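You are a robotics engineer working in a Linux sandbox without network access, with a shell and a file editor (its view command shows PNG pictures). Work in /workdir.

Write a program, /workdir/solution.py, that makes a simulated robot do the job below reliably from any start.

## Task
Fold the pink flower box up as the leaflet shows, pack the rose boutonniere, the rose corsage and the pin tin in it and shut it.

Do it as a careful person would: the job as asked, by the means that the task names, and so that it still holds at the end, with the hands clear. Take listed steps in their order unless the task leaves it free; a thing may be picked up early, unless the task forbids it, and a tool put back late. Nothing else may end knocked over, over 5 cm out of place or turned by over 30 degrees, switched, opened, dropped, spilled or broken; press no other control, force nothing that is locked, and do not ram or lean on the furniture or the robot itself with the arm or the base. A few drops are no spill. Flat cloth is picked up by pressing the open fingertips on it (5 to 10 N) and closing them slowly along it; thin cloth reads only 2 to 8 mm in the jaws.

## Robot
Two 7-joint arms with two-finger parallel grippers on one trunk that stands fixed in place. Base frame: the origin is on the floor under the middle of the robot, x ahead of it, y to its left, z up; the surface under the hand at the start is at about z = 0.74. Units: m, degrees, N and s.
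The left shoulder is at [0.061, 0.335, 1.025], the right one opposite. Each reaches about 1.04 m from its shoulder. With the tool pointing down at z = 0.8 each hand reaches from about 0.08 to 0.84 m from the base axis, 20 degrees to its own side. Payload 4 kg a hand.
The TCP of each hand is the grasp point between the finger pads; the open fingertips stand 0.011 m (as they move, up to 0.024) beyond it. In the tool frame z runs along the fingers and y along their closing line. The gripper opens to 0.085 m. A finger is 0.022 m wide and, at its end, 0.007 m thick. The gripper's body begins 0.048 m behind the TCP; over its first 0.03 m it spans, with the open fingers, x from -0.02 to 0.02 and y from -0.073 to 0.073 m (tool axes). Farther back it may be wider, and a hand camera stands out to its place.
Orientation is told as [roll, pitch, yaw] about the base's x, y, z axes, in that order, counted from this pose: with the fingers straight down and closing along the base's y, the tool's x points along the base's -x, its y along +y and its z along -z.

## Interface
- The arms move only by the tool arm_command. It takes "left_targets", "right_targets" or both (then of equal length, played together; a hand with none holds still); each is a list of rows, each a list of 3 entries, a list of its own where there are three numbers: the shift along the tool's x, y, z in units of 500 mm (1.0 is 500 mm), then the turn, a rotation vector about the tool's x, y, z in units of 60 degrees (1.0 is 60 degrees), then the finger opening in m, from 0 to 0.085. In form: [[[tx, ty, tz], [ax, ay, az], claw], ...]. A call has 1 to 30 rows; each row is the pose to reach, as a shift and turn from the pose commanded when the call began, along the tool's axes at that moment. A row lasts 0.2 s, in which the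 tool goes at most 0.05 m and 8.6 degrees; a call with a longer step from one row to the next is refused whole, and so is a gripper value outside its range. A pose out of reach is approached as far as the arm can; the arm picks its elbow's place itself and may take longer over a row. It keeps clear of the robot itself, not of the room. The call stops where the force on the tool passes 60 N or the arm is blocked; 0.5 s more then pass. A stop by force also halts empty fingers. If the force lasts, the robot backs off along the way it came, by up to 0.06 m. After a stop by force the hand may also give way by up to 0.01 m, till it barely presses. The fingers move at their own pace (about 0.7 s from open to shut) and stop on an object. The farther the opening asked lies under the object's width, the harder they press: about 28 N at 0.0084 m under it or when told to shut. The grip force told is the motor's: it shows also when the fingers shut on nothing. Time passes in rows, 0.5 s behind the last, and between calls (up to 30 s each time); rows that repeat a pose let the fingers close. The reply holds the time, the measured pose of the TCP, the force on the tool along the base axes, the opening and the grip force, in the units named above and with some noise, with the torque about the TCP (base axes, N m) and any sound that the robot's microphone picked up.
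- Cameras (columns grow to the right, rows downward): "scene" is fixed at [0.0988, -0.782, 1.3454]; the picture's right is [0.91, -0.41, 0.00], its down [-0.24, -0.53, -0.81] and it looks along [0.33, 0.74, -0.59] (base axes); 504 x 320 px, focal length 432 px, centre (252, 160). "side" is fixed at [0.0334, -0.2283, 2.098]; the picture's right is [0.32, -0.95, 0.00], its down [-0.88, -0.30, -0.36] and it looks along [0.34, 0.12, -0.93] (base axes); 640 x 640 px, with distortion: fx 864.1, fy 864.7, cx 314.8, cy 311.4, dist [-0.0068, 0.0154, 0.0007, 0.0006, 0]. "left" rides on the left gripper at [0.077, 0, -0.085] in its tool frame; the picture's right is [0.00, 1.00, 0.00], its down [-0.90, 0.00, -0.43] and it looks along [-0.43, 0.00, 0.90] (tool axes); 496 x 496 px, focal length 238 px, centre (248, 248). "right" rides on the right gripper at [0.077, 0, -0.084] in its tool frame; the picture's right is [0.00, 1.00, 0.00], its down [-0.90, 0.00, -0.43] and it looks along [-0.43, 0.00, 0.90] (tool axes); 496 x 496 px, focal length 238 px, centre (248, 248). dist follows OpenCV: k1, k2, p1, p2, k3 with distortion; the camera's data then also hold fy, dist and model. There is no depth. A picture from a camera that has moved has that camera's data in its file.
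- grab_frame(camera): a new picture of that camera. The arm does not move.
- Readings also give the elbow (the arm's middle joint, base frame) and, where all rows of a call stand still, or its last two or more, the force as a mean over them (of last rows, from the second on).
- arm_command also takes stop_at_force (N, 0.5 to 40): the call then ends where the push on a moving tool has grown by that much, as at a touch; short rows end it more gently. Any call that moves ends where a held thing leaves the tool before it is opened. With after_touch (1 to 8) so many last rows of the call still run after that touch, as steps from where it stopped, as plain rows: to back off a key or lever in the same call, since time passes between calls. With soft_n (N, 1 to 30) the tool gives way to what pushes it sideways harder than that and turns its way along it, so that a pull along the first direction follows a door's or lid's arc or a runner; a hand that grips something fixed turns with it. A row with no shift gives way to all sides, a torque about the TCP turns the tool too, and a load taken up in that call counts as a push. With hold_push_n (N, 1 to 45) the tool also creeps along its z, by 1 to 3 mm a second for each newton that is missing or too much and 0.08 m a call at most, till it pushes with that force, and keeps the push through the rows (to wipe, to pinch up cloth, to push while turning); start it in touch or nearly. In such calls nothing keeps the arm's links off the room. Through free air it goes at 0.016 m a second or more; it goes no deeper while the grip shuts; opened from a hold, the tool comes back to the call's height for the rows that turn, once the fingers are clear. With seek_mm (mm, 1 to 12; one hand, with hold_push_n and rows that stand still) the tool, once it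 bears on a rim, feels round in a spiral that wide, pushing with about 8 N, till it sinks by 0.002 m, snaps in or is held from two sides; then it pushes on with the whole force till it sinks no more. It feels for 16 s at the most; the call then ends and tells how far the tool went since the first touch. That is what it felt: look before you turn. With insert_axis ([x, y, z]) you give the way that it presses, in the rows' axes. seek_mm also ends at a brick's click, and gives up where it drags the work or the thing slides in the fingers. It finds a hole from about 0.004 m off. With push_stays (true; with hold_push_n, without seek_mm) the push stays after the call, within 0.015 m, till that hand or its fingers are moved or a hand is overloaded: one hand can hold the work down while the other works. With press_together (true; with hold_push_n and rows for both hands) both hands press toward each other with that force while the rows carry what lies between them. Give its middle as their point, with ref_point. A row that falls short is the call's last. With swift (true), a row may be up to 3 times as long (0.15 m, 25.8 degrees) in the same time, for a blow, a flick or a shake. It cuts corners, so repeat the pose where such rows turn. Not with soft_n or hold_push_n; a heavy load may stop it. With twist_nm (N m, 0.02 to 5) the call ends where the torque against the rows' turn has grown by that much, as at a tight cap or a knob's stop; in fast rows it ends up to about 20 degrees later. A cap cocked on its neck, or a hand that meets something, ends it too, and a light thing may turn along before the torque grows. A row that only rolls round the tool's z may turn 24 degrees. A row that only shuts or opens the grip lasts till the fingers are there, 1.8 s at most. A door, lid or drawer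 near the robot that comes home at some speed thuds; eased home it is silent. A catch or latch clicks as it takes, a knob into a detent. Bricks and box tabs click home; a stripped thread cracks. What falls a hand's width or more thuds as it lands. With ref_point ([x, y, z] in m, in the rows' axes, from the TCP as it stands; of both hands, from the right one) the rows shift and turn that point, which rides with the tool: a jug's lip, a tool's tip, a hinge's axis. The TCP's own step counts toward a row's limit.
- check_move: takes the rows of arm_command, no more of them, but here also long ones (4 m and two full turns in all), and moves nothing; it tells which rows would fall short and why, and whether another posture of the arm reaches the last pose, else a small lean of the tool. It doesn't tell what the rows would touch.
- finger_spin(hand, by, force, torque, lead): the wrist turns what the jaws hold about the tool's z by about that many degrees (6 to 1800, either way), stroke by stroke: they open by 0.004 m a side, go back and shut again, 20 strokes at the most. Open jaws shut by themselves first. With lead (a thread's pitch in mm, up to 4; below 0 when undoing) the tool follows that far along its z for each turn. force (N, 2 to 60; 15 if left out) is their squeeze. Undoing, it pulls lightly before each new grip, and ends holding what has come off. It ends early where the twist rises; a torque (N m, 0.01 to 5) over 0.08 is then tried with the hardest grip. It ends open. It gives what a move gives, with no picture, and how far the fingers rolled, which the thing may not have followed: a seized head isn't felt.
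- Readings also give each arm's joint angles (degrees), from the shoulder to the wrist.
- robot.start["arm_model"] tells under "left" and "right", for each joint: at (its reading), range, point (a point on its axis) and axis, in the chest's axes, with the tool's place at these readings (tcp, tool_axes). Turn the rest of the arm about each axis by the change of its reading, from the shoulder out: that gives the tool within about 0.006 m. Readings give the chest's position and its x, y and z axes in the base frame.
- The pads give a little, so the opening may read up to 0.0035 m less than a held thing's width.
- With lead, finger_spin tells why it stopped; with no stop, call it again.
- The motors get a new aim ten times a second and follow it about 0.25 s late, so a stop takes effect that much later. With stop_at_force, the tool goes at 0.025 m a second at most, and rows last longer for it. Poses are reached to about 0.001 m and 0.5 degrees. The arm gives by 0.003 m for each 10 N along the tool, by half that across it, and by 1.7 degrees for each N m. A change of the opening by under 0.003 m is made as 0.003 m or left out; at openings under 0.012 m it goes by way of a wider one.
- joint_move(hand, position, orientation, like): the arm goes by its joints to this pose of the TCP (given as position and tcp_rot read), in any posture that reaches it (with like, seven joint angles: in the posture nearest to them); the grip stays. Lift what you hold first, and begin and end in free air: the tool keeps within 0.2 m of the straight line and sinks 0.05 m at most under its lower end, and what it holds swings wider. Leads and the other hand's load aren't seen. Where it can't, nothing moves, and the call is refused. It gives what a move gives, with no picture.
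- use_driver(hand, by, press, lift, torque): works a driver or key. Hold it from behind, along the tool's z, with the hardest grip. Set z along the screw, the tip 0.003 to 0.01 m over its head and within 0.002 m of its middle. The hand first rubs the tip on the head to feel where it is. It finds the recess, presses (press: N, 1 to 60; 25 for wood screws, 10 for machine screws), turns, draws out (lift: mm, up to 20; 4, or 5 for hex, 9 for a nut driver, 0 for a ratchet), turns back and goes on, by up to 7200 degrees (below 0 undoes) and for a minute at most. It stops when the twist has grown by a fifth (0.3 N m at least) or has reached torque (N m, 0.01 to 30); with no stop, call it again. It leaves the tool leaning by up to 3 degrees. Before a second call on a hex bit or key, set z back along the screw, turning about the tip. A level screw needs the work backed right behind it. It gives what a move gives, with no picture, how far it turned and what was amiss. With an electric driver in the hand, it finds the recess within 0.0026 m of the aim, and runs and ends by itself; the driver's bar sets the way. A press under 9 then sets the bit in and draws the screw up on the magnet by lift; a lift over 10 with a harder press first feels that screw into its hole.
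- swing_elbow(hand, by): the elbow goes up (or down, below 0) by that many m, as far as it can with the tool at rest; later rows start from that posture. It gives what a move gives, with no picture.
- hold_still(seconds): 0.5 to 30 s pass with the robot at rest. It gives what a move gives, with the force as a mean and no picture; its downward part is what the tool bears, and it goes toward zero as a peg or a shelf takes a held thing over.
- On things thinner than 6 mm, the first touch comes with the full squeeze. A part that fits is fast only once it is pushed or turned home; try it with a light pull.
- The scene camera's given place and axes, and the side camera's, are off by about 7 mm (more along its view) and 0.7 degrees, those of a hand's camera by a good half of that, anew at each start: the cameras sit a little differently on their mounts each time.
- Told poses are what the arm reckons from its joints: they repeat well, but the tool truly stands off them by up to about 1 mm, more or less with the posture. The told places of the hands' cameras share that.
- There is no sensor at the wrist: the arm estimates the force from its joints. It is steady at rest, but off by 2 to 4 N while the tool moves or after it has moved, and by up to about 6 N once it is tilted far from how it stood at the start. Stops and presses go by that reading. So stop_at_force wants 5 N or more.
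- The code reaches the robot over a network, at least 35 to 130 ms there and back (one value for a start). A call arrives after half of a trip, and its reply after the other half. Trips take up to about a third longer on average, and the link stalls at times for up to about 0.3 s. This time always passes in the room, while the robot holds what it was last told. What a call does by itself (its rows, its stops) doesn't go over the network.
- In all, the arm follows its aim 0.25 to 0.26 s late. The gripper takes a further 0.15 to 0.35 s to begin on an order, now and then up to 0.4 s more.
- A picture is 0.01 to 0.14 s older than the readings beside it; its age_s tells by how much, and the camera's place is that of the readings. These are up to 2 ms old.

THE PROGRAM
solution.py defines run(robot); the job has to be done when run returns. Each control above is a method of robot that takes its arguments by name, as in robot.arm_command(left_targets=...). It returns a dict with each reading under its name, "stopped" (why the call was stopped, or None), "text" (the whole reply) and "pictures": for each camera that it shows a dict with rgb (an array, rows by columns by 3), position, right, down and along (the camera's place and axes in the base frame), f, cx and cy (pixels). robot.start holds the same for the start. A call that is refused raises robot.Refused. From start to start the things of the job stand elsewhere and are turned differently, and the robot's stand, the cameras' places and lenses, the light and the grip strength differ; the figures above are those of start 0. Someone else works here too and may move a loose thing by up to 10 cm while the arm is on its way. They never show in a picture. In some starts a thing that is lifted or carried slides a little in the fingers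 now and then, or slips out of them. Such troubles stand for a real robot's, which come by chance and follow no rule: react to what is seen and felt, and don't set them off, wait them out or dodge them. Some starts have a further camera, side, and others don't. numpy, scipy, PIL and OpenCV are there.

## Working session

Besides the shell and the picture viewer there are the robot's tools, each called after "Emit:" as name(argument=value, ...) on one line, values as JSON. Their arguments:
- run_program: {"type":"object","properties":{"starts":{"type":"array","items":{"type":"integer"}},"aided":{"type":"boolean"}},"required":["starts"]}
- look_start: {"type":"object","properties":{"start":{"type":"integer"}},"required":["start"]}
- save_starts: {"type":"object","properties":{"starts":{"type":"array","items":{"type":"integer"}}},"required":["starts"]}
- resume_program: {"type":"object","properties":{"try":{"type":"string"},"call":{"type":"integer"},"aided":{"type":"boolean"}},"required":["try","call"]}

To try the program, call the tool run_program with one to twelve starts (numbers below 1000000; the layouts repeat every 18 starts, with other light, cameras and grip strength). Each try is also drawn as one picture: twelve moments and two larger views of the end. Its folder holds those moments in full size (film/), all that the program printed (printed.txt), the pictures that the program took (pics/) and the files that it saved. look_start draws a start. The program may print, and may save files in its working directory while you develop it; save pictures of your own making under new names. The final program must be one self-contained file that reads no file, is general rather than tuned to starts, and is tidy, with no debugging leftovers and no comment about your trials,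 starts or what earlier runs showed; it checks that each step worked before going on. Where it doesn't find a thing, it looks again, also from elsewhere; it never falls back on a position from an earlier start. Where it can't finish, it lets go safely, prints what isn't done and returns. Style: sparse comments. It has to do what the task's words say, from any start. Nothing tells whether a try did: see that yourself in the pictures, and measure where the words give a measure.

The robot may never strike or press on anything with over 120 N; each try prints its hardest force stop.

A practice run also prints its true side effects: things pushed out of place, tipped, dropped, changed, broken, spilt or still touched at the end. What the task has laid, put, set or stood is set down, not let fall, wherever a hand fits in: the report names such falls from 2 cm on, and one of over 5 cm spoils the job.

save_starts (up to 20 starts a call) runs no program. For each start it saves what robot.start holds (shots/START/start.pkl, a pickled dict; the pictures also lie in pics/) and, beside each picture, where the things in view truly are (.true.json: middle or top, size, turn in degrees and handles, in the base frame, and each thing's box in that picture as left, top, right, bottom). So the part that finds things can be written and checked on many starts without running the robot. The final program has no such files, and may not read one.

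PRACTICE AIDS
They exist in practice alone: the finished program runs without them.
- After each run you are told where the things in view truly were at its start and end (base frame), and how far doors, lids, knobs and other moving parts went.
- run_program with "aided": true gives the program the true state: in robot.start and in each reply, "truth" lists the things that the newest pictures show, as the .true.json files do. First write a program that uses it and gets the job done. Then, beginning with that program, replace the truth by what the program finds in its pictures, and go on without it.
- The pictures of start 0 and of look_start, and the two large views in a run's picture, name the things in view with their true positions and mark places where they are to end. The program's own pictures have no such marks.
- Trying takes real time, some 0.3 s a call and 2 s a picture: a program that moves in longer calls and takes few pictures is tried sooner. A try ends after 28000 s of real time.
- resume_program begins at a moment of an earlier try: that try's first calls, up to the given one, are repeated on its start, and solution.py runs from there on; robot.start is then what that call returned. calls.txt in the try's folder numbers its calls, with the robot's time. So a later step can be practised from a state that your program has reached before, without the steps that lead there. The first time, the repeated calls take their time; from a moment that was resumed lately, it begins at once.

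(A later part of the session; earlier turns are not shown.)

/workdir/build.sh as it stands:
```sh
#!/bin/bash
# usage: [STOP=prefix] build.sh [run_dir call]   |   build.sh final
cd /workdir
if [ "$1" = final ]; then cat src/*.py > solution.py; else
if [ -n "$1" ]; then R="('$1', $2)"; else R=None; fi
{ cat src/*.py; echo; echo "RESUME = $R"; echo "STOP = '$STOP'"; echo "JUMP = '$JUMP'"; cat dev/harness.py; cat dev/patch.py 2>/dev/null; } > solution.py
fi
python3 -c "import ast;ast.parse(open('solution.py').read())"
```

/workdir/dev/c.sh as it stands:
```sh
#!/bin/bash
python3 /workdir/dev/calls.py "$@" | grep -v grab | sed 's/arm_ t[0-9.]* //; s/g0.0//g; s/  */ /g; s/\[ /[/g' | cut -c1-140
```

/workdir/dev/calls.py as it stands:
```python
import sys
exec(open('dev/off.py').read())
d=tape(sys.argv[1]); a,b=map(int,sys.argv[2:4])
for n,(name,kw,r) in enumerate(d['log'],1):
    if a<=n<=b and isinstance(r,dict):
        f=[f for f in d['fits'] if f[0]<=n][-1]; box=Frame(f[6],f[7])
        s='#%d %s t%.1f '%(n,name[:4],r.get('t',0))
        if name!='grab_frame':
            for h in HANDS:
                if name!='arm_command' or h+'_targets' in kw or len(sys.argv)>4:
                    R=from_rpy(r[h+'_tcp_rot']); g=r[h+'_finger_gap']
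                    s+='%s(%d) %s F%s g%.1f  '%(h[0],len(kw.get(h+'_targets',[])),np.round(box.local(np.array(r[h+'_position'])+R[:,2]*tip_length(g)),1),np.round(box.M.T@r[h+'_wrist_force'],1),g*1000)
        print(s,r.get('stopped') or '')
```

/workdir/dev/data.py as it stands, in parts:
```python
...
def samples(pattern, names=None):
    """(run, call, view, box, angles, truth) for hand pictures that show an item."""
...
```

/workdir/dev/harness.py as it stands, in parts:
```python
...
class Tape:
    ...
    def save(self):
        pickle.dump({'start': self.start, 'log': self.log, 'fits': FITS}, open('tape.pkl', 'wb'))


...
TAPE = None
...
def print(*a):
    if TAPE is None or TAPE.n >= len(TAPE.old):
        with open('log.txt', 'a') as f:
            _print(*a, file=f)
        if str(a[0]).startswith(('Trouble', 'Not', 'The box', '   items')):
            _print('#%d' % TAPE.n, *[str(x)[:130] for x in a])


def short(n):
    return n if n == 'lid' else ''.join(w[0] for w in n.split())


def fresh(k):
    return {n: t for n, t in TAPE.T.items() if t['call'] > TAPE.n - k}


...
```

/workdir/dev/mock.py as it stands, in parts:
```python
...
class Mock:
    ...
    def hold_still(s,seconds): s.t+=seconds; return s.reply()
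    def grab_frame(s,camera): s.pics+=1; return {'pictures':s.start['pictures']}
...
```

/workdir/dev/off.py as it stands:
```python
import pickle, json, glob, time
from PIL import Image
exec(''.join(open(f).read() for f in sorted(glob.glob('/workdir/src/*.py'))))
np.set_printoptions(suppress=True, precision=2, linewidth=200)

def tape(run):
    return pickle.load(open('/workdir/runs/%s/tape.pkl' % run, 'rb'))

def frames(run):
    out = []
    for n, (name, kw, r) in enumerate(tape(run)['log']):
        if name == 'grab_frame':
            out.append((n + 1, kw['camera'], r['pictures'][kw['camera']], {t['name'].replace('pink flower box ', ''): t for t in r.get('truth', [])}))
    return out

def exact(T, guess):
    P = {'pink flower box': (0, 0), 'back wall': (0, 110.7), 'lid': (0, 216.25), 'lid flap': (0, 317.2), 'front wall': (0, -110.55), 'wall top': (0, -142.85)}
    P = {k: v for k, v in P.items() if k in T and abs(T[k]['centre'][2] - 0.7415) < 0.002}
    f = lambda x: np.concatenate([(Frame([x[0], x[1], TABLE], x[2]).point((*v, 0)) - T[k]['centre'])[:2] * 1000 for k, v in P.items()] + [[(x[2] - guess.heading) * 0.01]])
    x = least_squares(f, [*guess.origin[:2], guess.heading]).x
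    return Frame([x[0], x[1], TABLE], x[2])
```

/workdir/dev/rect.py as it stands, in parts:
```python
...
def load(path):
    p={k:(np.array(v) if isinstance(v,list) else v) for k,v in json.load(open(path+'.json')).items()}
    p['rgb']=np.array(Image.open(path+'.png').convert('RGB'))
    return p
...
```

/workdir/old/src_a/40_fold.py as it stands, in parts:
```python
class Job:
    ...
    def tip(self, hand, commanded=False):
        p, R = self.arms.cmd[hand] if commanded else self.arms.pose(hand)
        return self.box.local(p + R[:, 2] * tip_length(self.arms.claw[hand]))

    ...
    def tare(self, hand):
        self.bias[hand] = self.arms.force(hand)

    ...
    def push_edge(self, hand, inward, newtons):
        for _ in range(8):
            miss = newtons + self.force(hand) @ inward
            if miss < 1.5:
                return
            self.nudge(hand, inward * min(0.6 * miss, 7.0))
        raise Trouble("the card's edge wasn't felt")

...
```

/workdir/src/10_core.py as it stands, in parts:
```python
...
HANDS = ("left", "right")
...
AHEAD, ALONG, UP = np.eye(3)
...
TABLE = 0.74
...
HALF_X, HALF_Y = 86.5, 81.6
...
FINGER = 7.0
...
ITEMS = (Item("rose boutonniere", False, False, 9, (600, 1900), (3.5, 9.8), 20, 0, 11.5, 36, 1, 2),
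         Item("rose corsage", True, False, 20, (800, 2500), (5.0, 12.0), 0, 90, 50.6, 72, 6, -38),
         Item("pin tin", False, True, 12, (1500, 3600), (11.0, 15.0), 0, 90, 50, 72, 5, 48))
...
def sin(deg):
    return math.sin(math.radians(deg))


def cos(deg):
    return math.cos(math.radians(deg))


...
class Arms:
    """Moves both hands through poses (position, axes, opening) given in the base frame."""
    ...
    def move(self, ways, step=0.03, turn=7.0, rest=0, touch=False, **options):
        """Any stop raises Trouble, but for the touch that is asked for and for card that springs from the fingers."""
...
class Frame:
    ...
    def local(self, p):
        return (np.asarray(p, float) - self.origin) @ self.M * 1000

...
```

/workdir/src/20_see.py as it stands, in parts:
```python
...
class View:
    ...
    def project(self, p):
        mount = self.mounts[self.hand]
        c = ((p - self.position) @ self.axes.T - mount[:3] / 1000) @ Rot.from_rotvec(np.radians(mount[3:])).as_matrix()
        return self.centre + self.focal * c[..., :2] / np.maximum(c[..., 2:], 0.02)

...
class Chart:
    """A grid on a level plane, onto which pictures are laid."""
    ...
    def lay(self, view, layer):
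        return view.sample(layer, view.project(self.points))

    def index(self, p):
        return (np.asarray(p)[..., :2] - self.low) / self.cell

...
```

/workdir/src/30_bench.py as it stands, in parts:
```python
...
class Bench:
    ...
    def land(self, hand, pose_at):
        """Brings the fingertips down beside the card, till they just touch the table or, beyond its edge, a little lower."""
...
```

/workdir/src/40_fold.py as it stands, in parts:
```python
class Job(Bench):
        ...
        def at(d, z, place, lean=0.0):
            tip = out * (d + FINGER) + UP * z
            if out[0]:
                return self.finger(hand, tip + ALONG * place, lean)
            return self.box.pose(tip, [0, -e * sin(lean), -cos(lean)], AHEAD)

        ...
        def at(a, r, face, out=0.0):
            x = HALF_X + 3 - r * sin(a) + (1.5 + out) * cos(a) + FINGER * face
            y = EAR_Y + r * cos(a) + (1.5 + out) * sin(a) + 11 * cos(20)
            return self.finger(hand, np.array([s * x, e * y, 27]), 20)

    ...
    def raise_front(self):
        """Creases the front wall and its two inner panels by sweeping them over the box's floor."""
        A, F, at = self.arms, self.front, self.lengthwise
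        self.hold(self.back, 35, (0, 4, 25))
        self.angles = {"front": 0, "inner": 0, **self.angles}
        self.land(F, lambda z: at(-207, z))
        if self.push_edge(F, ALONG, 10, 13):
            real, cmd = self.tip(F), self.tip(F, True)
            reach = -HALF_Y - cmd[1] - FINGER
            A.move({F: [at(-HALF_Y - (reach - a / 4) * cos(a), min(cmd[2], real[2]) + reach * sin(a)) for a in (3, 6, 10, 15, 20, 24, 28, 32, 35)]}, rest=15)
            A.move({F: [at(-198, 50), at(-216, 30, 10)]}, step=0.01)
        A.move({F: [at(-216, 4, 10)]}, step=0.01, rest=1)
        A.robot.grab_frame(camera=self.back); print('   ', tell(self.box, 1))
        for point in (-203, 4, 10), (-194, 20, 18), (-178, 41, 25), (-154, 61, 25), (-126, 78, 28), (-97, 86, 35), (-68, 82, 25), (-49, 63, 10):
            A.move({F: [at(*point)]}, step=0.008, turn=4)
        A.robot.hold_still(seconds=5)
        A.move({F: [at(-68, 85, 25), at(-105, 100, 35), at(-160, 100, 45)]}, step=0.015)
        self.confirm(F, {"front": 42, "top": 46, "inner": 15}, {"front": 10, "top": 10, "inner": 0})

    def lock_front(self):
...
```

```bash
cd /workdir; python3 - <<'E'
s=open('src/40_fold.py').read()
a=s.index('        self.land(F, lambda z: at(-207, z))'); b=s.index('        A.robot.hold_still(seconds=5)\n        A.move({F: [at(-68, 85, 25)')
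s=s[:a]+'''        self.land(F, lambda z: at(-207, z))
        if self.push_edge(F, ALONG, 10, 13):
            real, cmd = self.tip(F), self.tip(F, True)
            reach = -HALF_Y - cmd[1] - FINGER
            A.move({F: [at(-HALF_Y - (reach - a / 4) * cos(a), min(cmd[2], real[2]) + reach * sin(a)) for a in (3, 6, 10, 15, 20, 24, 28)]}, rest=10)
            A.move({F: [at(-198, 36), at(-214, 25), at(-211, 2)]}, step=0.01, rest=2)
            self.tare(F)
            self.push_edge(F, ALONG, 6, 20)
            A.move({F: [at(-192, 20), at(-174, 43)]}, step=0.008, rest=10)
            A.move({F: [at(-216, 30, 10)]}, step=0.01)
        A.move({F: [at(-216, 4, 10)]}, step=0.01, rest=1)
        for point in (-203, 4, 10), (-194, 20, 18), (-178, 41, 25), (-154, 61, 25), (-126, 78, 28), (-97, 86, 35), (-68, 82, 25), (-49, 63, 10):
            A.move({F: [at(*point)]}, step=0.008, turn=4)
'''+s[b:]
open('src/40_fold.py','w').write(s)
E
cat > dev/patch.py <<'E'
_mv = Arms.move
def mv(self, ways, *a, **k):
    r = _mv(self, ways, *a, **k)
    if k.get('step') == 0.01 and k.get('rest') == 1 and TAPE.n > len(TAPE.old):
        for h in HANDS:
            self.robot.grab_frame(camera=h)
        print('   items', *['%s=%.0f' % (short(n), t['now']) for n, t in sorted(fresh(2).items()) if abs(t.get('now', 0)) > 1.5])
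    return r
Arms.move = mv
E
JUMP=raising STOP=locking ./build.sh 047_start17 154; ls runs | tail -5
```

```text
047_start22
048_start14
049_start14
050_start17
051_start17
```

Emit:
resume_program(try="047_start17", call=154, aided=true)

```text
start 17: the program ran to its end; ended at 416 s after 69 calls; force stops 0; side effects: wedding box is still touched; picture: runs/052_start17/film.png
truly, at the start (base frame, m): pink flower box middle [0.61, 0.078, 0.741], turned -174.0 degrees; rose boutonniere middle [0.724, -0.297, 0.753], turned -3.0 degrees; pink flower box inside top [0.61, 0.077, 0.743], turned -174.0 degrees; rose corsage middle [0.718, 0.47, 0.755], turned -47.0 degrees; pin tin middle [0.8, -0.382, 0.75], turned 141.0 degrees; pink flower box right lid wing middle [0.528, -0.151, 0.741], turned to 0.0 degrees (shut 90.0, open 0.0); pink flower box lid middle [0.632, -0.137, 0.741], turned to 0.0 degrees (shut 90.0, open 0.0); pink flower box lid flap middle [0.642, -0.237, 0.741], turned to 0.0 degrees (shut 90.0, open 0.0); pink flower box right back ear middle [0.506, -0.041, 0.741], turned to 0.0 degrees (shut 90.0, open 0.0); pink flower box back wall middle [0.621, -0.032, 0.741], turned to -0.0 degrees (shut 90.0, open 0.0); pink flower box right front ear middle [0.484, 0.174, 0.741], turned to -0.0 degrees (shut 90.0, open 0.0); pink flower box left lid wing middle [0.736, -0.13, 0.741], turned to 0.0 degrees (shut 90.0, open 0.0); pink flower box right side middle [0.495, 0.066, 0.741], turned to -0.0 degrees (shut 90.0, open 0.0); pink flower box front wall middle [0.598, 0.189, 0.741], turned to -0.0 degrees (shut 90.0, open 0.0); pink flower box wall top middle [0.595, 0.221, 0.741], turned to -0.0 degrees (shut 90.0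, open 0.0); pink flower box inner wall middle [0.592, 0.252, 0.741], turned to -0.0 degrees (shut 90.0, open 0.0)
truly, at the end (base frame, m): pink flower box middle [0.502, 0.059, 0.741], turned -178.0 degrees; rose boutonniere middle [0.724, -0.297, 0.753], turned -3.0 degrees; pink flower box inside top [0.502, 0.057, 0.743], turned -178.0 degrees; rose corsage middle [0.718, 0.47, 0.755], turned -47.0 degrees; pin tin middle [0.8, -0.382, 0.75], turned 141.0 degrees; pink flower box left back ear middle [0.562, -0.02, 0.77], turned to 83.8 degrees (shut 90.0, open 0.0); pink flower box right back ear middle [0.447, -0.024, 0.77], turned to 84.5 degrees (shut 90.0, open 0.0); pink flower box back wall middle [0.505, -0.052, 0.742], turned to 0.2 degrees (shut 90.0, open 0.0); pink flower box left side middle [0.588, 0.062, 0.771], turned to 90.2 degrees (shut 90.0, open 0.0); pink flower box right side middle [0.415, 0.056, 0.771], turned to 90.0 degrees (shut 90.0, open 0.0); pink flower box inner wall middle [0.5, 0.134, 0.773], turned to 109.1 degrees (shut 90.0, open 0.0); pink flower box front wall middle [0.499, 0.141, 0.771], turned to 89.9 degrees (shut 90.0, open 0.0); pink flower box wall top middle [0.499, 0.137, 0.801], turned to 69.4 degrees (shut 90.0, open 0.0); pink flower box left front ear middle [0.556, 0.139, 0.77], turned to 89.6 degrees (shut 90.0, open 0.0); pink flower box lid middle [0.509, -0.157, 0.742], turned to -0.2 degrees (shut 90.0, open 0.0); pink flower box left lid wing middle [0.613, -0.157, 0.742], turned to 0.0 degrees (shut 90.0, open 0.0)
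truly, parts that move: pink flower box right lid wing turns from 90 (shut) to 0 (open) degrees: 0 at the start, 0 to 0 on the way, 0 at the end; pink flower box lid turns from 90 (shut) to 0 (open) degrees: 0 at the start, -0.2 to 0 on the way, -0.2 at the end; pink flower box lid flap turns from 90 (shut) to 0 (open) degrees: 0 at the start, 0 to 0 on the way, 0 at the end; pink flower box right back ear turns from 90 (shut) to 0 (open) degrees: 0 at the start, 0 to 84.7 on the way, 84.5 at the end; pink flower box back wall turns from 90 (shut) to 0 (open) degrees: -0 at the start, -0 to 0.2 on the way, 0.2 at the end; pink flower box right front ear turns from 90 (shut) to 0 (open) degrees: -0 at the start, -0 to 92.7 on the way, 89.6 at the end; pink flower box left lid wing turns from 90 (shut) to 0 (open) degrees: 0 at the start, 0 to 0 on the way, 0 at the end; pink flower box right side turns from 90 (shut) to 0 (open) degrees: -0 at the start, -0 to 90 on the way, 90 at the end
TAPE MISMATCH at 9 arm_command arm_command of 154
#186    items iw=4 lbe=84 lfe=82 ls=81 rbe=85 rfe=84 rs=84 wt=18
```

```bash
cd /workdir; cat runs/052_start17/log.txt | cut -c1-220; JUMP=raising STOP=locking ./build.sh 047_start0 152
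```

```text
#154 t=294 raising the front wall
  #163 fit2 0.94 [0.503 0.057] -88.0 s-=90 s+=83 | T lbe=84 lfe=82 ls=81 rbe=85 rfe=84 rs=84 | off [-0.3  1.4] 0.0 t0
  #169 fit1 1.00 [0.503 0.057] -88.2 s-=87 s+=84 | T lbe=84 lfe=82 ls=81 rbe=85 rfe=84 rs=84 | off [0.1 1.2] 0.2 t0
   items iw=4 lbe=84 lfe=82 ls=81 rbe=85 rfe=84 rs=84 wt=18
  #198 out 0/12364 | T fw=43 iw=6 lbe=84 lfe=82 ls=84 rbe=85 rfe=84 rs=85 wt=44 | off [-0.3  0.4] 0.0 t0
  #200 out 0/13954 | T fw=43 iw=6 lbe=84 lfe=82 ls=84 rbe=85 rfe=84 rs=85 wt=44 | off [-0.3  0.4] 0.0 t0
#200 t=373 locking the front wall
  #220 out 0/4442 | T fw=90 iw=109 lbe=84 lfe=90 ls=90 rbe=84 rfe=90 rs=90 wt=69 | off [-1.2 -1.6] 0.0 t0
  #223 out 0/2394 | T fw=90 iw=109 lbe=84 lfe=90 ls=90 rbe=84 rfe=90 rs=90 wt=69 | off [-1.2 -1.6] 0.0 t0
```

Emit:
resume_program(try="047_start0", call=152, aided=true)

```text
start 0: the program ran to its end; ended at 397 s after 67 calls; force stops 0; side effects: wedding box is still touched; picture: runs/053_start0/film.png
truly, at the start (base frame, m): pink flower box middle [0.463, -0.114, 0.741], turned -14.0 degrees; rose boutonniere middle [0.449, -0.391, 0.753], turned 7.0 degrees; pink flower box inside top [0.464, -0.113, 0.743], turned -14.0 degrees; rose corsage middle [0.588, 0.284, 0.755], turned 21.0 degrees; pin tin middle [0.357, -0.377, 0.75], turned -62.0 degrees; pink flower box left lid wing middle [0.414, 0.124, 0.741], turned to 0.0 degrees (shut 90.0, open 0.0); pink flower box lid middle [0.515, 0.096, 0.741], turned to 0.0 degrees (shut 90.0, open 0.0); pink flower box left back ear middle [0.377, 0.018, 0.741], turned to 0.0 degrees (shut 90.0, open 0.0); pink flower box back wall middle [0.49, -0.007, 0.741], turned to -0.0 degrees (shut 90.0, open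 0.0); pink flower box lid flap middle [0.539, 0.194, 0.741], turned to 0.0 degrees (shut 90.0, open 0.0); pink flower box right lid wing middle [0.617, 0.074, 0.741], turned to 0.0 degrees (shut 90.0, open 0.0); pink flower box inner wall middle [0.421, -0.284, 0.741], turned to -0.0 degrees (shut 90.0, open 0.0); pink flower box wall top middle [0.429, -0.253, 0.741], turned to -0.0 degrees (shut 90.0, open 0.0); pink flower box right back ear middle [0.601, -0.037, 0.741], turned to 0.0 degrees (shut 90.0, open 0.0); pink flower box front wall middle [0.437, -0.222, 0.741], turned to -0.0 degrees (shut 90.0, open 0.0); pink flower box left side middle [0.351, -0.086, 0.741], turned to -0.0 degrees (shut 90.0, open 0.0)
truly, at the end (base frame, m): pink flower box middle [0.449, -0.065, 0.741], turned 0.0 degrees; rose boutonniere middle [0.449, -0.391, 0.753], turned 7.0 degrees; pink flower box inside top [0.449, -0.063, 0.743], turned 0.0 degrees; rose corsage middle [0.588, 0.284, 0.755], turned 21.0 degrees; pin tin middle [0.357, -0.377, 0.75], turned -62.0 degrees; pink flower box left back ear middle [0.392, 0.017, 0.77], turned to 85.2 degrees (shut 90.0, open 0.0); pink flower box right back ear middle [0.506, 0.016, 0.77], turned to 84.3 degrees (shut 90.0, open 0.0); pink flower box back wall middle [0.45, 0.046, 0.742], turned to 0.3 degrees (shut 90.0, open 0.0); pink flower box right side middle [0.535, -0.065, 0.771], turned to 90.4 degrees (shut 90.0, open 0.0); pink flower box left side middle [0.362, -0.064, 0.771], turned to 90.3 degrees (shut 90.0, open 0.0); pink flower box inner wall middle [0.448, -0.139, 0.772], turned to 98.7 degrees (shut 90.0, open 0.0); pink flower box front wall middle [0.448, -0.146, 0.771], turned to 89.6 degrees (shut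 90.0, open 0.0); pink flower box wall top middle [0.448, -0.143, 0.8], turned to 80.5 degrees (shut 90.0, open 0.0); pink flower box right front ear middle [0.505, -0.143, 0.77], turned to 89.6 degrees (shut 90.0, open 0.0); pink flower box left front ear middle [0.391, -0.143, 0.77], turned to 89.6 degrees (shut 90.0, open 0.0); pink flower box lid middle [0.45, 0.152, 0.742], turned to -0.3 degrees (shut 90.0, open 0.0)
truly, parts that move: pink flower box left lid wing turns from 90 (shut) to 0 (open) degrees: 0 at the start, 0 to 0 on the way, 0 at the end; pink flower box lid turns from 90 (shut) to 0 (open) degrees: 0 at the start, -0.3 to 0 on the way, -0.3 at the end; pink flower box left back ear turns from 90 (shut) to 0 (open) degrees: 0 at the start, -75 to 146.5 on the way, 85.2 at the end; pink flower box back wall turns from 90 (shut) to 0 (open) degrees: -0 at the start, -0 to 0.3 on the way, 0.3 at the end; pink flower box lid flap turns from 90 (shut) to 0 (open) degrees: 0 at the start, 0 to 0 on the way, 0 at the end; pink flower box right lid wing turns from 90 (shut) to 0 (open) degrees: 0 at the start, 0 to 0 on the way, 0 at the end; pink flower box inner wall turns from 90 (shut) to 0 (open) degrees: -0 at the start, -0 to 108.7 on the way, 98.7 at the end; pink flower box wall top turns from 90 (shut) to 0 (open) degrees: -0 at the start, -0 to 97.9 on the way, 80.5 at the end
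TAPE MISMATCH at 9 arm_command arm_command of 152
#183    items iw=7 lbe=85 lfe=84 ls=85 rbe=84 rfe=83 rs=85 wt=20
```

```bash
cd /workdir; rm dev/patch.py; cat dev/show.py dev/data.py; for s in 0 15 22 17 14; do echo == $s; grep -n -A3 "packing\|shutting" runs/047_start$s/log.txt | grep "packing\|shutting" | cut -c1-80; done; ls runs/047_start0/pics | tail -30
```

```text
import sys
from PIL import Image
run=sys.argv[1]; ims=[]
for n in sys.argv[2:]:
    crop=None
    if ':' in n:
        n,c=n.split(':'); crop=list(map(int,c.split(',')))
    im=Image.open('runs/%s/%s.png'%(run,n if '/' in n else 'pics/'+n)).convert('RGB')
    if crop: im=im.crop(crop)
    ims.append(im.resize((int(im.width*500/im.height),500),Image.LANCZOS))
W=Image.new('RGB',(sum(i.width for i in ims),500)); x=0
for im in ims: W.paste(im,(x,0)); x+=im.width
W.save('/tmp/a.png')
exec(open('/workdir/dev/off.py').read())
import os
def samples(pattern, names=None):
    """(run, call, view, box, angles, truth) for hand pictures that show an item."""
    for d in sorted(glob.glob('/workdir/runs/' + pattern)):
        if not os.path.exists(d + '/tape.pkl'): continue
        run = os.path.basename(d); t = tape(run)
        fits = t.get('fits') or []
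        if not fits or len(fits[0]) < 11: continue
        for n, (name, kw, r) in enumerate(t['log'], 1):
            if name != 'grab_frame' or kw['camera'] not in HANDS or not isinstance(r, dict): continue
            f = [f for f in fits if f[0] <= n and f[9] > 0.5]
            if not f: continue
            f = f[-1]
            T = {x['name']: x for x in r.get('truth', [])}
            yield run, n, View(r['pictures'][kw['camera']], kw['camera'], f[10]), Frame(f[6], f[7]), f[8], T
== 0
59:#336 t=611 packing the rose boutonniere
64:#363 t=653 packing the rose corsage
69:#392 t=699 packing the pin tin
74:#424 t=748 shutting the lid
== 15
59:#346 t=621 packing the rose boutonniere
64:#373 t=662 packing the rose corsage
69:#402 t=716 packing the pin tin
74:#430 t=759 shutting the lid
== 22
59:#332 t=622 packing the rose boutonniere
64:#359 t=664 packing the rose corsage
69:#388 t=714 packing the pin tin
74:#420 t=763 shutting the lid
== 17
80:#458 t=846 packing the rose boutonniere
85:#486 t=892 packing the rose corsage
89:Trouble in packing the rose corsage: stopped in row 2 (left hand): the held t
95:#536 t=970 packing the pin tin
100:#565 t=1020 shutting the lid
== 14
63:#339 t=649 packing the rose boutonniere
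68:#366 t=690 packing the rose corsage
74:#395 t=738 packing the pin tin
79:#424 t=785 shutting the lid
82:Trouble in shutting the lid: the lid hasn't stayed shut
86:Trouble in shutting the lid: the box isn't seen where it should be
431_left.json
431_left.png
432_right.json
432_right.png
438_left.json
438_left.png
443_left.json
443_left.png
444_right.json
444_right.png
447_left.json
447_left.png
448_right.json
448_right.png
452_right.json
452_right.png
464_left.json
464_left.png
465_right.json
465_right.png
471_right.json
471_right.png
476_right.json
476_right.png
477_left.json
477_left.png
501_right.json
501_right.png
502_left.json
502_left.png
```

```bash
cd /workdir; cat dev/off.py; cat > dev/peers.py <<'E'
exec(open('/workdir/dev/data.py').read())
import sys
from PIL import Image
rows=[]
for pat in sys.argv[1:]:
    S=[s for s in samples(pat)]
    run=S[0][0]
    L=open('/workdir/runs/%s/log.txt'%run).read().split('\n')
    marks=[int(l.split()[0][1:]) for l in L if l.startswith('#') and ('packing' in l or 'shutting' in l)][1:]
    t=tape(run)
    ims=[]
    for m in marks:
        s=[s for s in S if s[1]<=m][-1]
        ims.append(np.asarray(t['log'][s[1]-1][2]['pictures'][s[2].hand]['rgb'])[:400,48:448])
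        print(run,s[1],s[2].hand,np.round(s[3].local(s[2].position)))
    rows.append(np.hstack(ims))
Image.fromarray(np.vstack(rows).astype(np.uint8)).save('/tmp/a.png')
E
python3 dev/peers.py 047_start0 047_start17 047_start22
```

```text
import pickle, json, glob, time
from PIL import Image
exec(''.join(open(f).read() for f in sorted(glob.glob('/workdir/src/*.py'))))
np.set_printoptions(suppress=True, precision=2, linewidth=200)

def tape(run):
    return pickle.load(open('/workdir/runs/%s/tape.pkl' % run, 'rb'))

def frames(run):
    out = []
    for n, (name, kw, r) in enumerate(tape(run)['log']):
        if name == 'grab_frame':
            out.append((n + 1, kw['camera'], r['pictures'][kw['camera']], {t['name'].replace('pink flower box ', ''): t for t in r.get('truth', [])}))
    return out

def exact(T, guess):
    P = {'pink flower box': (0, 0), 'back wall': (0, 110.7), 'lid': (0, 216.25), 'lid flap': (0, 317.2), 'front wall': (0, -110.55), 'wall top': (0, -142.85)}
    P = {k: v for k, v in P.items() if k in T and abs(T[k]['centre'][2] - 0.7415) < 0.002}
    f = lambda x: np.concatenate([(Frame([x[0], x[1], TABLE], x[2]).point((*v, 0)) - T[k]['centre'])[:2] * 1000 for k, v in P.items()] + [[(x[2] - guess.heading) * 0.01]])
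    x = least_squares(f, [*guess.origin[:2], guess.heading]).x
    return Frame([x[0], x[1], TABLE], x[2])
047_start0 362 right [ 17.  -0. 235.]
047_start0 391 left [  0. -16. 235.]
047_start0 423 right [ -0.  18. 234.]
047_start17 485 right [ 18.  -1. 234.]
047_start17 535 left [  0.  16. 235.]
047_start17 564 right [  0. -16. 234.]
047_start22 358 right [ 17.   1. 235.]
047_start22 387 left [  0. -16. 235.]
047_start22 419 right [  1.  17. 235.]
```

View /tmp/a.png

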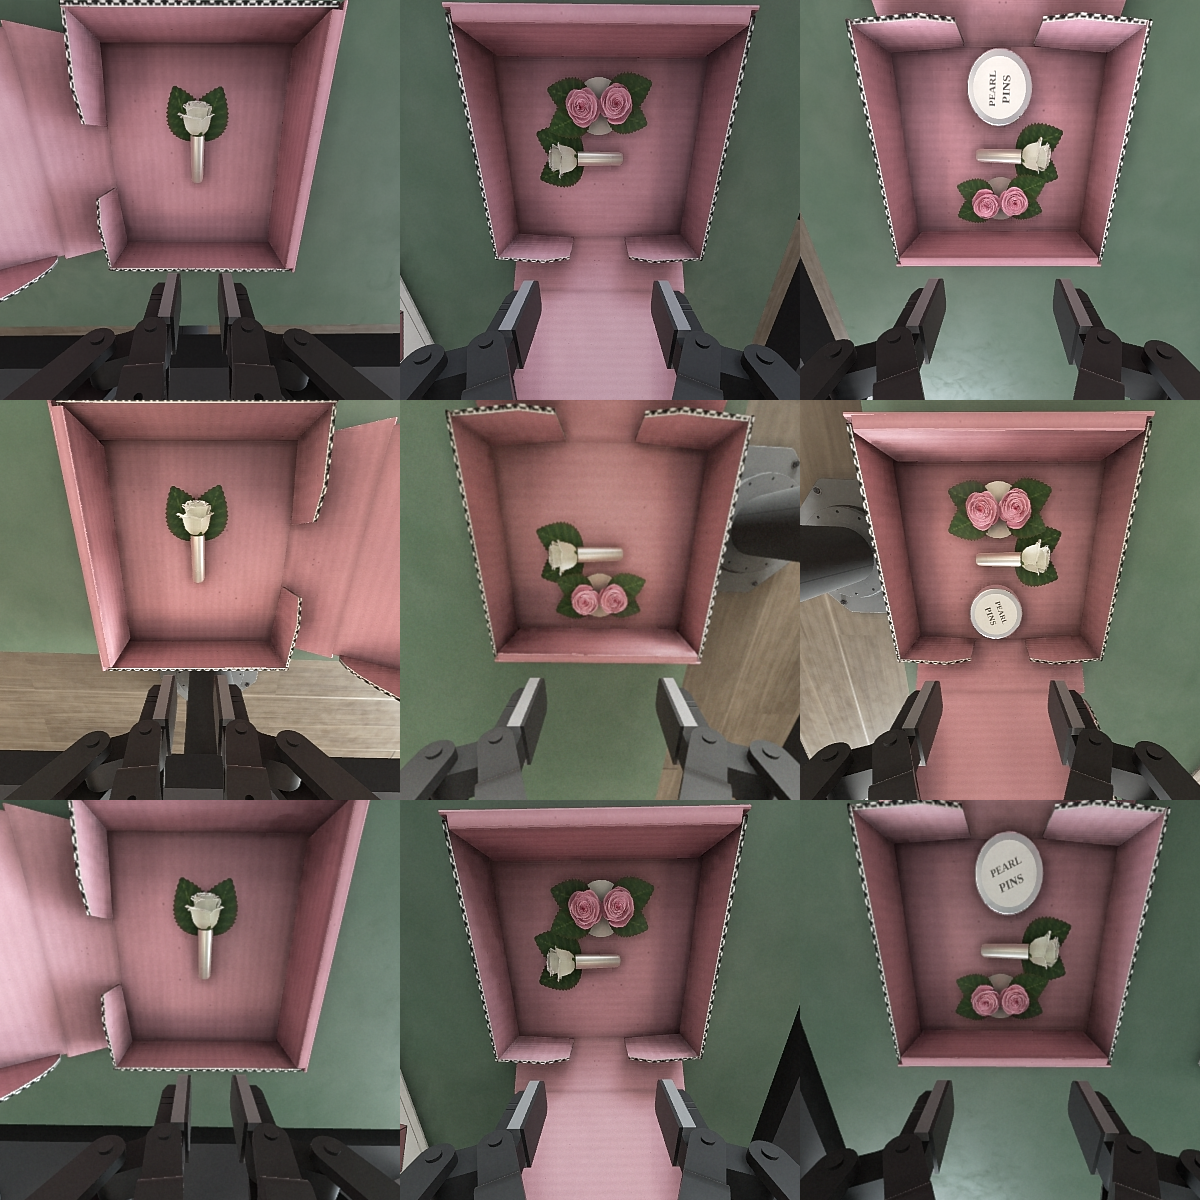

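```bash
cd /workdir; grep -l "held t" runs/*/log.txt | while read f; do echo "$f: $(grep -c 'held t' $f)"; grep -B3 "Trouble in pack.*held t\|slipped" $f | cut -c1-170 | head -8; done 2>/dev/null | head -70; grep -il "let fall" runs/*/* 2>/dev/null | head
```

```text
runs/034_start0/log.txt: 8
runs/034_start16/log.txt: 8
runs/034_start17/log.txt: 6
  #415 spot right [ 0.711 -0.295] 1 | T ([0.724, -0.297, 0.753], -3.0, 3)
  #419 spot right [ 0.711 -0.294] -2 | T ([0.724, -0.297, 0.753], -3.0, 3)
  #426 stopped in row 5 (right hand): the held thing left the tool; the commanded pose is now the measured one
Trouble in packing the rose boutonniere: stopped in row 5 (right hand): the held thing left the tool; the commanded pose is now the measured one
runs/034_start9/log.txt: 6
runs/035_start0/log.txt: 6
runs/035_start11/log.txt: 8
runs/035_start14/log.txt: 7
runs/035_start16/log.txt: 1
runs/035_start17/log.txt: 6
  #448 spot left [0.718 0.471] -50 | T ([0.718, 0.47, 0.755], -47.0, 0)
  #452 spot left [0.719 0.473] 128 | T ([0.718, 0.47, 0.755], -47.0, 0)
  #458 stopped in row 18 (left hand): the held thing left the tool; the commanded pose is now the measured one
Trouble in packing the rose corsage: stopped in row 18 (left hand): the held thing left the tool; the commanded pose is now the measured one
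runs/035_start2/log.txt: 6
runs/035_start4/log.txt: 2
runs/035_start9/log.txt: 5
runs/036_start0/log.txt: 1
runs/037_start0/log.txt: 5
runs/038_start0/log.txt: 1
runs/042_start22/log.txt: 1
runs/042_start58/log.txt: 1
runs/043_start130/log.txt: 1
runs/043_start40/log.txt: 1
runs/043_start94/log.txt: 1
runs/044_start19/log.txt: 1
runs/044_start21/log.txt: 3
runs/044_start24/log.txt: 1
runs/044_start26/log.txt: 1
runs/044_start27/log.txt: 1
runs/044_start31/log.txt: 1
runs/046_start130/log.txt: 1
runs/046_start58/log.txt: 4
runs/046_start76/log.txt: 1
runs/046_start94/log.txt: 2
runs/047_start14/log.txt: 1
runs/047_start17/log.txt: 4
  #491 spot left [0.717 0.47 ] -51 | T ([0.718, 0.47, 0.755], -47.0, 0)
  #495 spot left [0.717 0.473] 129 | T ([0.718, 0.47, 0.755], -47.0, 0)
  #501 stopped in row 2 (left hand): the held thing left the tool; the commanded pose is now the measured one
Trouble in packing the rose corsage: stopped in row 2 (left hand): the held thing left the tool; the commanded pose is now the measured one
runs/053_start0/log.txt: 2
```

```bash
cd /workdir; dev/c.sh 047_start17 498 512 all; ls runs/047_start17
```

```text
#498 l(6) [237.8 -402.3 7.2] F[0.4 -1.1 3.3] g56.1 r(0) [-82.2 418.4 355.6] F[1.1 0.2 1.7] 
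#499 l(6) [237.2 -402.7 7.2] F[0.5 -2.1 4.2] g54.0 r(0) [-82.2 418.5 355.6] F[1. 0.3 1.7] 
#500 l(6) [237.5 -403.3 7.1] F[0.1 -2.3 5.8] g52.8 r(0) [-82.2 418.5 355.6] F[1.1 0. 1.9] 
#501 l(2) [236.9 -403.6 37.5] F[0.6 -1. -0.2] g51.3 r(0) [-82.1 418.4 355.6] F[1.1 0. 1.8] stopped in row 2 (left hand): the held thing left
#502 l(3) [236.9 -403.4 108.2] F[0.2 -1.4 -1. ] g51.3 r(0) [-82.1 418.4 355.6] F[0.9 0.1 1.9] 
#503 l(5) [221.6 -400.2 240. ] F[-0. -2.2 -1.1] g51.3 r(0) [-82.1 418.4 355.6] F[1.1 0.2 1.7] 
#504 l(0) [221.4 -400.2 239. ] F[-0.5 -2.9 -0.1] g51.3 r(2) [-83. 419.3 357.6] F[0.9 -1.6 1.5] 
#505 l(11) [-56.7 -299.5 360.4] F[-0.4 -2.8 0.6] g51.3 r(0) [-83.2 418.9 357.2] F[0.4 -1.1 1.5] 
#508 l(2) [-58.2 -299.1 360.3] F[-0.4 -2.9 0.7] g51.3 r(0) [-83.7 419.5 357.3] F[0.4 -1.1 1.4] 
#509 l(6) [-57. -299.1 356.9] F[-0.2 -3. 0.6] r(0) [-83.7 419.6 357.3] F[0.4 -1.2 1.4] 
#510 l(0) [-57. -299.1 356.9] F[-0.4 -2.7 0.6] r(2) [-83.7 419.6 357.3] F[0.4 -1.1 1.4] 
calls.txt
film
film.png
log.txt
pics
printed.txt
solution.py
tape.pkl
```

```bash
cd /workdir; cat > dev/t9.py <<'E'
exec(open('/workdir/dev/data.py').read())
last=None
for run,n,v,box,ang,T in samples('0[345]*'):
    for i in ITEMS:
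        t=T.get(i.name)
        if t and t['tilt']>15:
            key=(run,i.name,t['tilt'])
            if key!=last: print(run,n,v.hand,i.name,np.round(box.local(t['centre'])),t['yaw'],t['tilt'],t.get('size'), np.round(v.position[2]-TABLE,2))
            last=key
E
python3 dev/t9.py | head -30; python3 - <<'E'
import json,glob
f=sorted(glob.glob('/workdir/shots/*/pics/*scene.true.json')+glob.glob('/workdir/shots/*/*scene.true.json'))[0]
for t in json.load(open(f)):
    if 'flower box' not in t['name']: print(t)
E
```

```text
034_start17 431 left rose boutonniere [ 37. -37.  31.] -96.0 116 [0.077, 0.053, 0.031] 0.49
035_start16 449 left rose corsage [ -82. -199.  370.] 4.0 20 [0.09, 0.046, 0.029] 0.49
035_start16 473 left rose corsage [   4. -135.  213.] 81.0 22 [0.09, 0.046, 0.029] 0.28
035_start16 479 left rose corsage [ -84. -199.  371.] 5.0 20 [0.09, 0.046, 0.029] 0.49
035_start16 483 left rose corsage [   3. -157.  212.] 81.0 22 [0.09, 0.046, 0.029] 0.27
035_start16 507 left rose corsage [   3. -135.  212.] 81.0 19 [0.09, 0.046, 0.029] 0.28
035_start16 513 left rose corsage [ -84. -204.  370.] 4.0 23 [0.09, 0.046, 0.029] 0.49
035_start16 517 left rose corsage [   4. -135.  212.] 80.0 19 [0.09, 0.046, 0.029] 0.28
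035_start16 540 left rose corsage [   1. -134.  211.] 81.0 20 [0.09, 0.046, 0.029] 0.28
035_start16 541 right rose corsage [   1. -135.  211.] 81.0 19 [0.09, 0.046, 0.029] 0.3
035_start16 546 left rose corsage [ -87. -147.  368.] 5.0 21 [0.09, 0.046, 0.029] 0.49
035_start16 558 left rose corsage [   1. -134.  210.] 81.0 19 [0.09, 0.046, 0.029] 0.28
035_start17 463 left rose corsage [ 58. -17.  20.] -104.0 168 [0.09, 0.046, 0.029] 0.48
044_start17 44 left rose boutonniere [-212.  421.  374.] 1.0 21 [0.077, 0.053, 0.031] 0.49
044_start35 44 left rose boutonniere [-213.  419.  376.] 0.0 22 [0.077, 0.053, 0.031] 0.49
047_start2 408 left rose corsage [ -19. -272.  366.] -89.0 20 [0.09, 0.046, 0.029] 0.48Traceback (most recent call last):
  File "<stdin>", line 4, in <module>
TypeError: string indices must be integers, not 'str'
```

```bash
cd /workdir; ls runs/034_start17/pics | awk -F_ '$1>=425 && $1<470' | grep png | tr '\n' ' '; echo; ls runs/035_start17/pics | awk -F_ '$1>=455 && $1<500' | grep png | tr '\n' ' '; dev/c.sh 034_start17 421 427 all;  dev/c.sh 035_start17 453 459 all; grep -h "side effects" runs/034_start17/*.txt runs/035_start17/*.txt | head
```

```text
444_right.png 449_left.png 450_right.png 461_left.png 462_right.png 465_left.png 466_right.png 
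456_left.png 457_right.png 468_left.png 469_right.png 472_left.png 473_right.png 477_right.png 486_left.png 487_right.png 492_right.png 497_left.png 498_right.png #421 l(0) [-66.2 -305.4 354.4] F[-1.5 -3.4 0.9] r(3) [202. 357.1 2.1] F[0.6 -0.9 0.5] g36.0 
#422 l(0) [-66.2 -305.4 354.4] F[-1.6 -3.3 0.9] r(6) [202.2 357.2 1.2] F[0.2 -0.4 0.8] g10.5 
#423 l(0) [-66.2 -305.4 354.4] F[-1. -3.5 0.8] r(2) [202.1 357.1 39. ] F[1.2 -0.7 -0.4] g10.5 
#424 l(0) [-66.1 -305.4 354.4] F[-0.2 -3.8 0.8] r(6) [201.3 357. 213. ] F[0.3 -0.4 -0.5] g10.5 
#425 l(0) [-66.2 -305.5 354.3] F[-0.2 -3.9 0.8] r(15) [32.6 -8.5 214. ] F[0.2 -1.6 0.8] g10.5 
#426 l(0) [-66.2 -305.4 354.4] F[-0.6 -3.7 1.2] r(5) [33.3 -7.8 110. ] F[1.2 -0.2 0.7] g3.6 stopped in row 5 (right hand): the held thing le
#427 l(0) [-66.2 -305.4 354.4] F[-0.4 -3.3 -0.1] r(3) [32.5 -7.6 179.6] F[-0.3 -0.5 -0.2] g3.6 
#453 l(3) [243.4 -399.4 46.1] F[-0.4 -3.1 0.5] g66.0 r(0) [-85.8 418.9 357.2] F[1.3 0.1 1.8] 
#454 l(3) [243.3 -399.5 5.4] F[-1.2 -2.8 3. ] g66.0 r(0) [-85.8 418.9 357.2] F[1.1 0.1 1.8] 
#455 l(6) [243.3 -399.5 0.5] F[-1.4 -2.3 2.2] g38.7 r(0) [-85.8 418.9 357.2] F[1.1 0.1 1.8] 
#456 l(2) [243.4 -400.3 38.9] F[-0.4 -1.3 0.7] g38.7 r(0) [-85.8 418.9 357.2] F[1.4 -0. 1.7] 
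#457 l(2) [243.9 -399.7 89.1] F[0.1 -0.4 -2.1] g38.7 r(0) [-85.7 418.8 357.2] F[1.3 -0.1 1.8] 
#458 l(22) [36.3 -54.7 87.6] F[0.5 -2.4 0.1] g32.7 r(0) [-85.7 418.8 357.2] F[1.1 0.4 1.7] stopped in row 18 (left hand): the held thing lef
#459 l(3) [35.8 -54.4 158.1] F[0.1 -1.7 0.2] g32.7 r(0) [-85.7 418.9 357.2] F[1.4 0.3 2. ] 
```

```bash
cd /workdir; cat > dev/masks.py <<'E'
exec(open('/workdir/dev/data.py').read())
import sys, random
random.seed(int(sys.argv[2]))
tiles=[]
S=[s for s in samples(sys.argv[1])]
byrun={}
for s in S:
    run,n,v,box,ang,T=s
    for i in ITEMS[:2]:
        t=T.get(i.name)
        if t and t['centre'][2]<0.775:
            px=v.project(np.array(t['centre']))
            if 40<px[0]<456 and 40<px[1]<300 and np.linalg.norm(v.position-t['centre'])<0.62: byrun.setdefault((run.split('_')[1],i.name,np.linalg.norm(v.position-t['centre'])<0.33),[]).append((s,t))
keys=list(byrun); random.shuffle(keys)
for k in keys[:40]:
    (run,n,v,box,ang,T),t=random.choice(byrun[k])
    c=np.array(t['centre'][:2]); ch=Chart(c-0.06,c+0.0599,0.001,0.012)
    level=np.median(v.rgb[v.green][:,0])
    pale=(np.abs(v.hue)<0.17)&(v.rgb[...,0]>1.2*level)
    rgb=np.dstack([ch.lay(v,v.rgb[...,j]) for j in range(3)])
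    m=np.zeros_like(rgb)
    m[ch.lay(v,v.green)>0.5]=(0,80,0); m[ch.lay(v,v.pink)>0.5]=(255,0,120); m[ch.lay(v,pale)>0.5]=255; m[ch.lay(v,v.leaf)>0.5]=(0,255,0)
    tile=np.ascontiguousarray(np.hstack([rgb,m]).clip(0,255).astype(np.uint8))
    cv2.putText(tile,'%s %d'%(run[9:],n),(2,10),0,0.35,(255,255,0))
    tiles.append(tile)
while len(tiles)%5: tiles.append(tiles[0]*0)
Image.fromarray(np.vstack([np.hstack(tiles[i:i+5]) for i in range(0,len(tiles),5)])).save('/tmp/a.png')
E
python3 dev/masks.py '04[3-7]*' 1
```

```text
bash:  8324 Killed                     python3 dev/masks.py '04[3-7]*' 1
```

View /tmp/a.png

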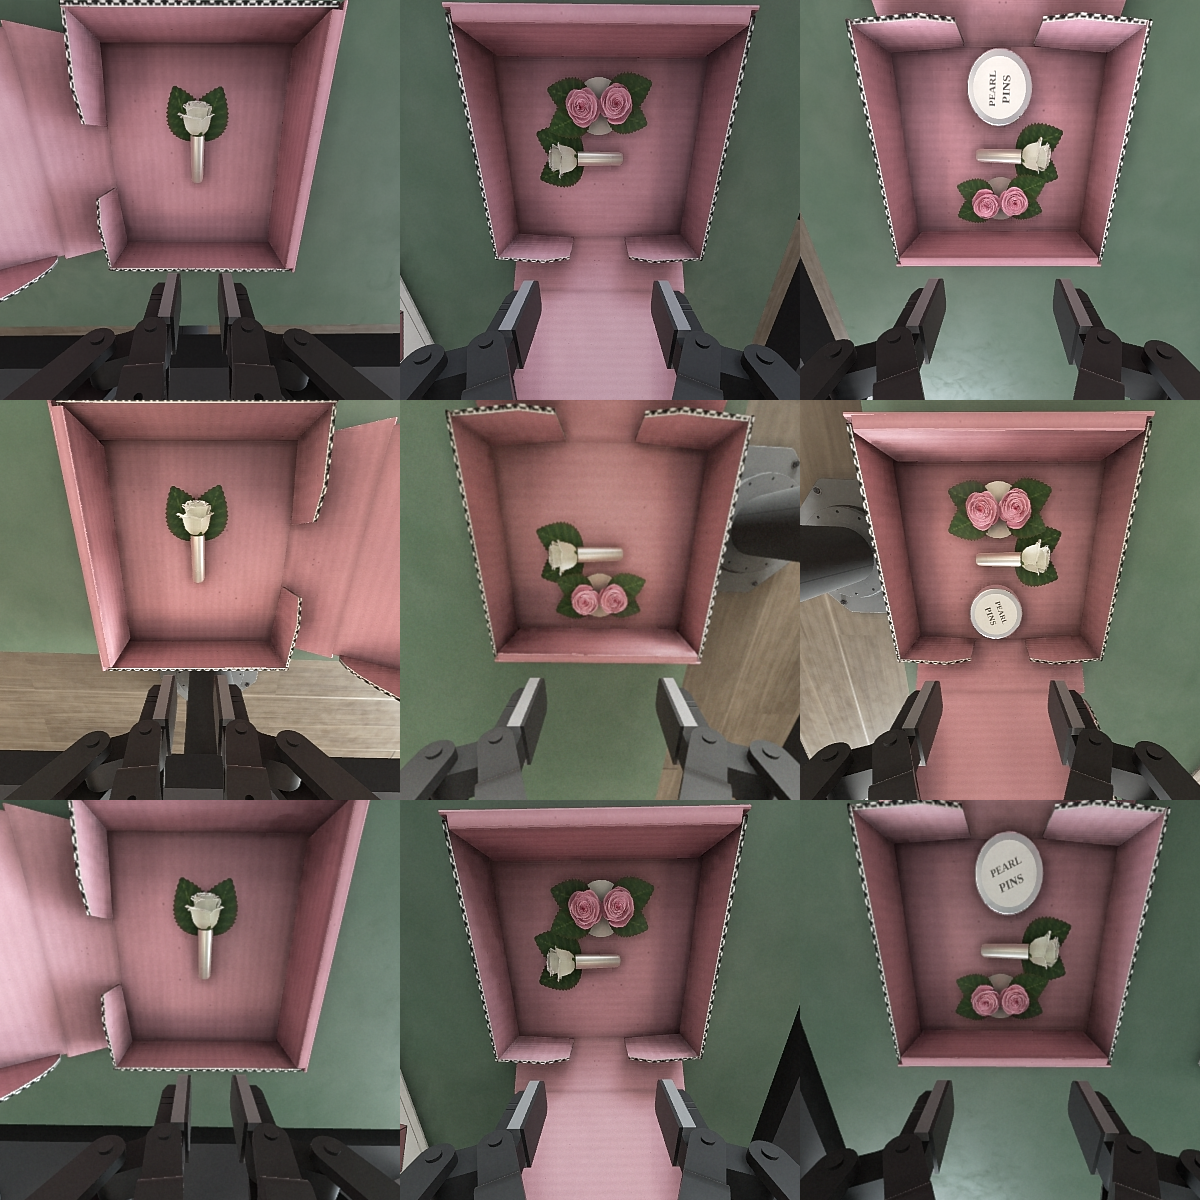

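```bash
cd /workdir; cat > dev/masks.py <<'E'
exec(open('/workdir/dev/data.py').read())
import sys, random
random.seed(int(sys.argv[2]))
byrun={}
for run,n,v,box,ang,T in samples(sys.argv[1]):
    for i in ITEMS[:2]:
        t=T.get(i.name)
        if t and t['centre'][2]<0.775:
            px=v.project(np.array(t['centre'])); d=np.linalg.norm(v.position-t['centre'])
            if 40<px[0]<456 and 40<px[1]<300 and d<0.62:
                c=np.array(t['centre'][:2]); ch=Chart(c-0.06,c+0.0599,0.001,0.012)
                level=np.median(v.rgb[v.green][:,0]) if v.green.any() else 255
                pale=(np.abs(v.hue)<0.17)&(v.rgb[...,0]>1.2*level)
                rgb=np.dstack([ch.lay(v,v.rgb[...,j]) for j in range(3)])
                m=np.zeros_like(rgb)
                m[ch.lay(v,v.green)>0.5]=(0,80,0); m[ch.lay(v,v.pink)>0.5]=(255,0,120); m[ch.lay(v,pale)>0.5]=255; m[ch.lay(v,v.leaf)>0.5]=(0,255,0)
                tile=np.ascontiguousarray(np.hstack([rgb,m]).clip(0,255).astype(np.uint8))
                cv2.putText(tile,'%s %d'%(run[9:],n),(2,10),0,0.35,(255,255,0))
                byrun.setdefault((run.split('_')[1],i.name,d<0.33,np.abs(box.local(t['centre'])[:2]).max()<80),[]).append(tile)
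keys=list(byrun); random.shuffle(keys)
tiles=[random.choice(byrun[k]) for k in keys[:45]]
while len(tiles)%5: tiles.append(tiles[0]*0)
Image.fromarray(np.vstack([np.hstack(tiles[i:i+5]) for i in range(0,len(tiles),5)])).save('/tmp/b.png')
E
python3 dev/masks.py '04[467]*' 1 && echo ok
```

```text
ok
```

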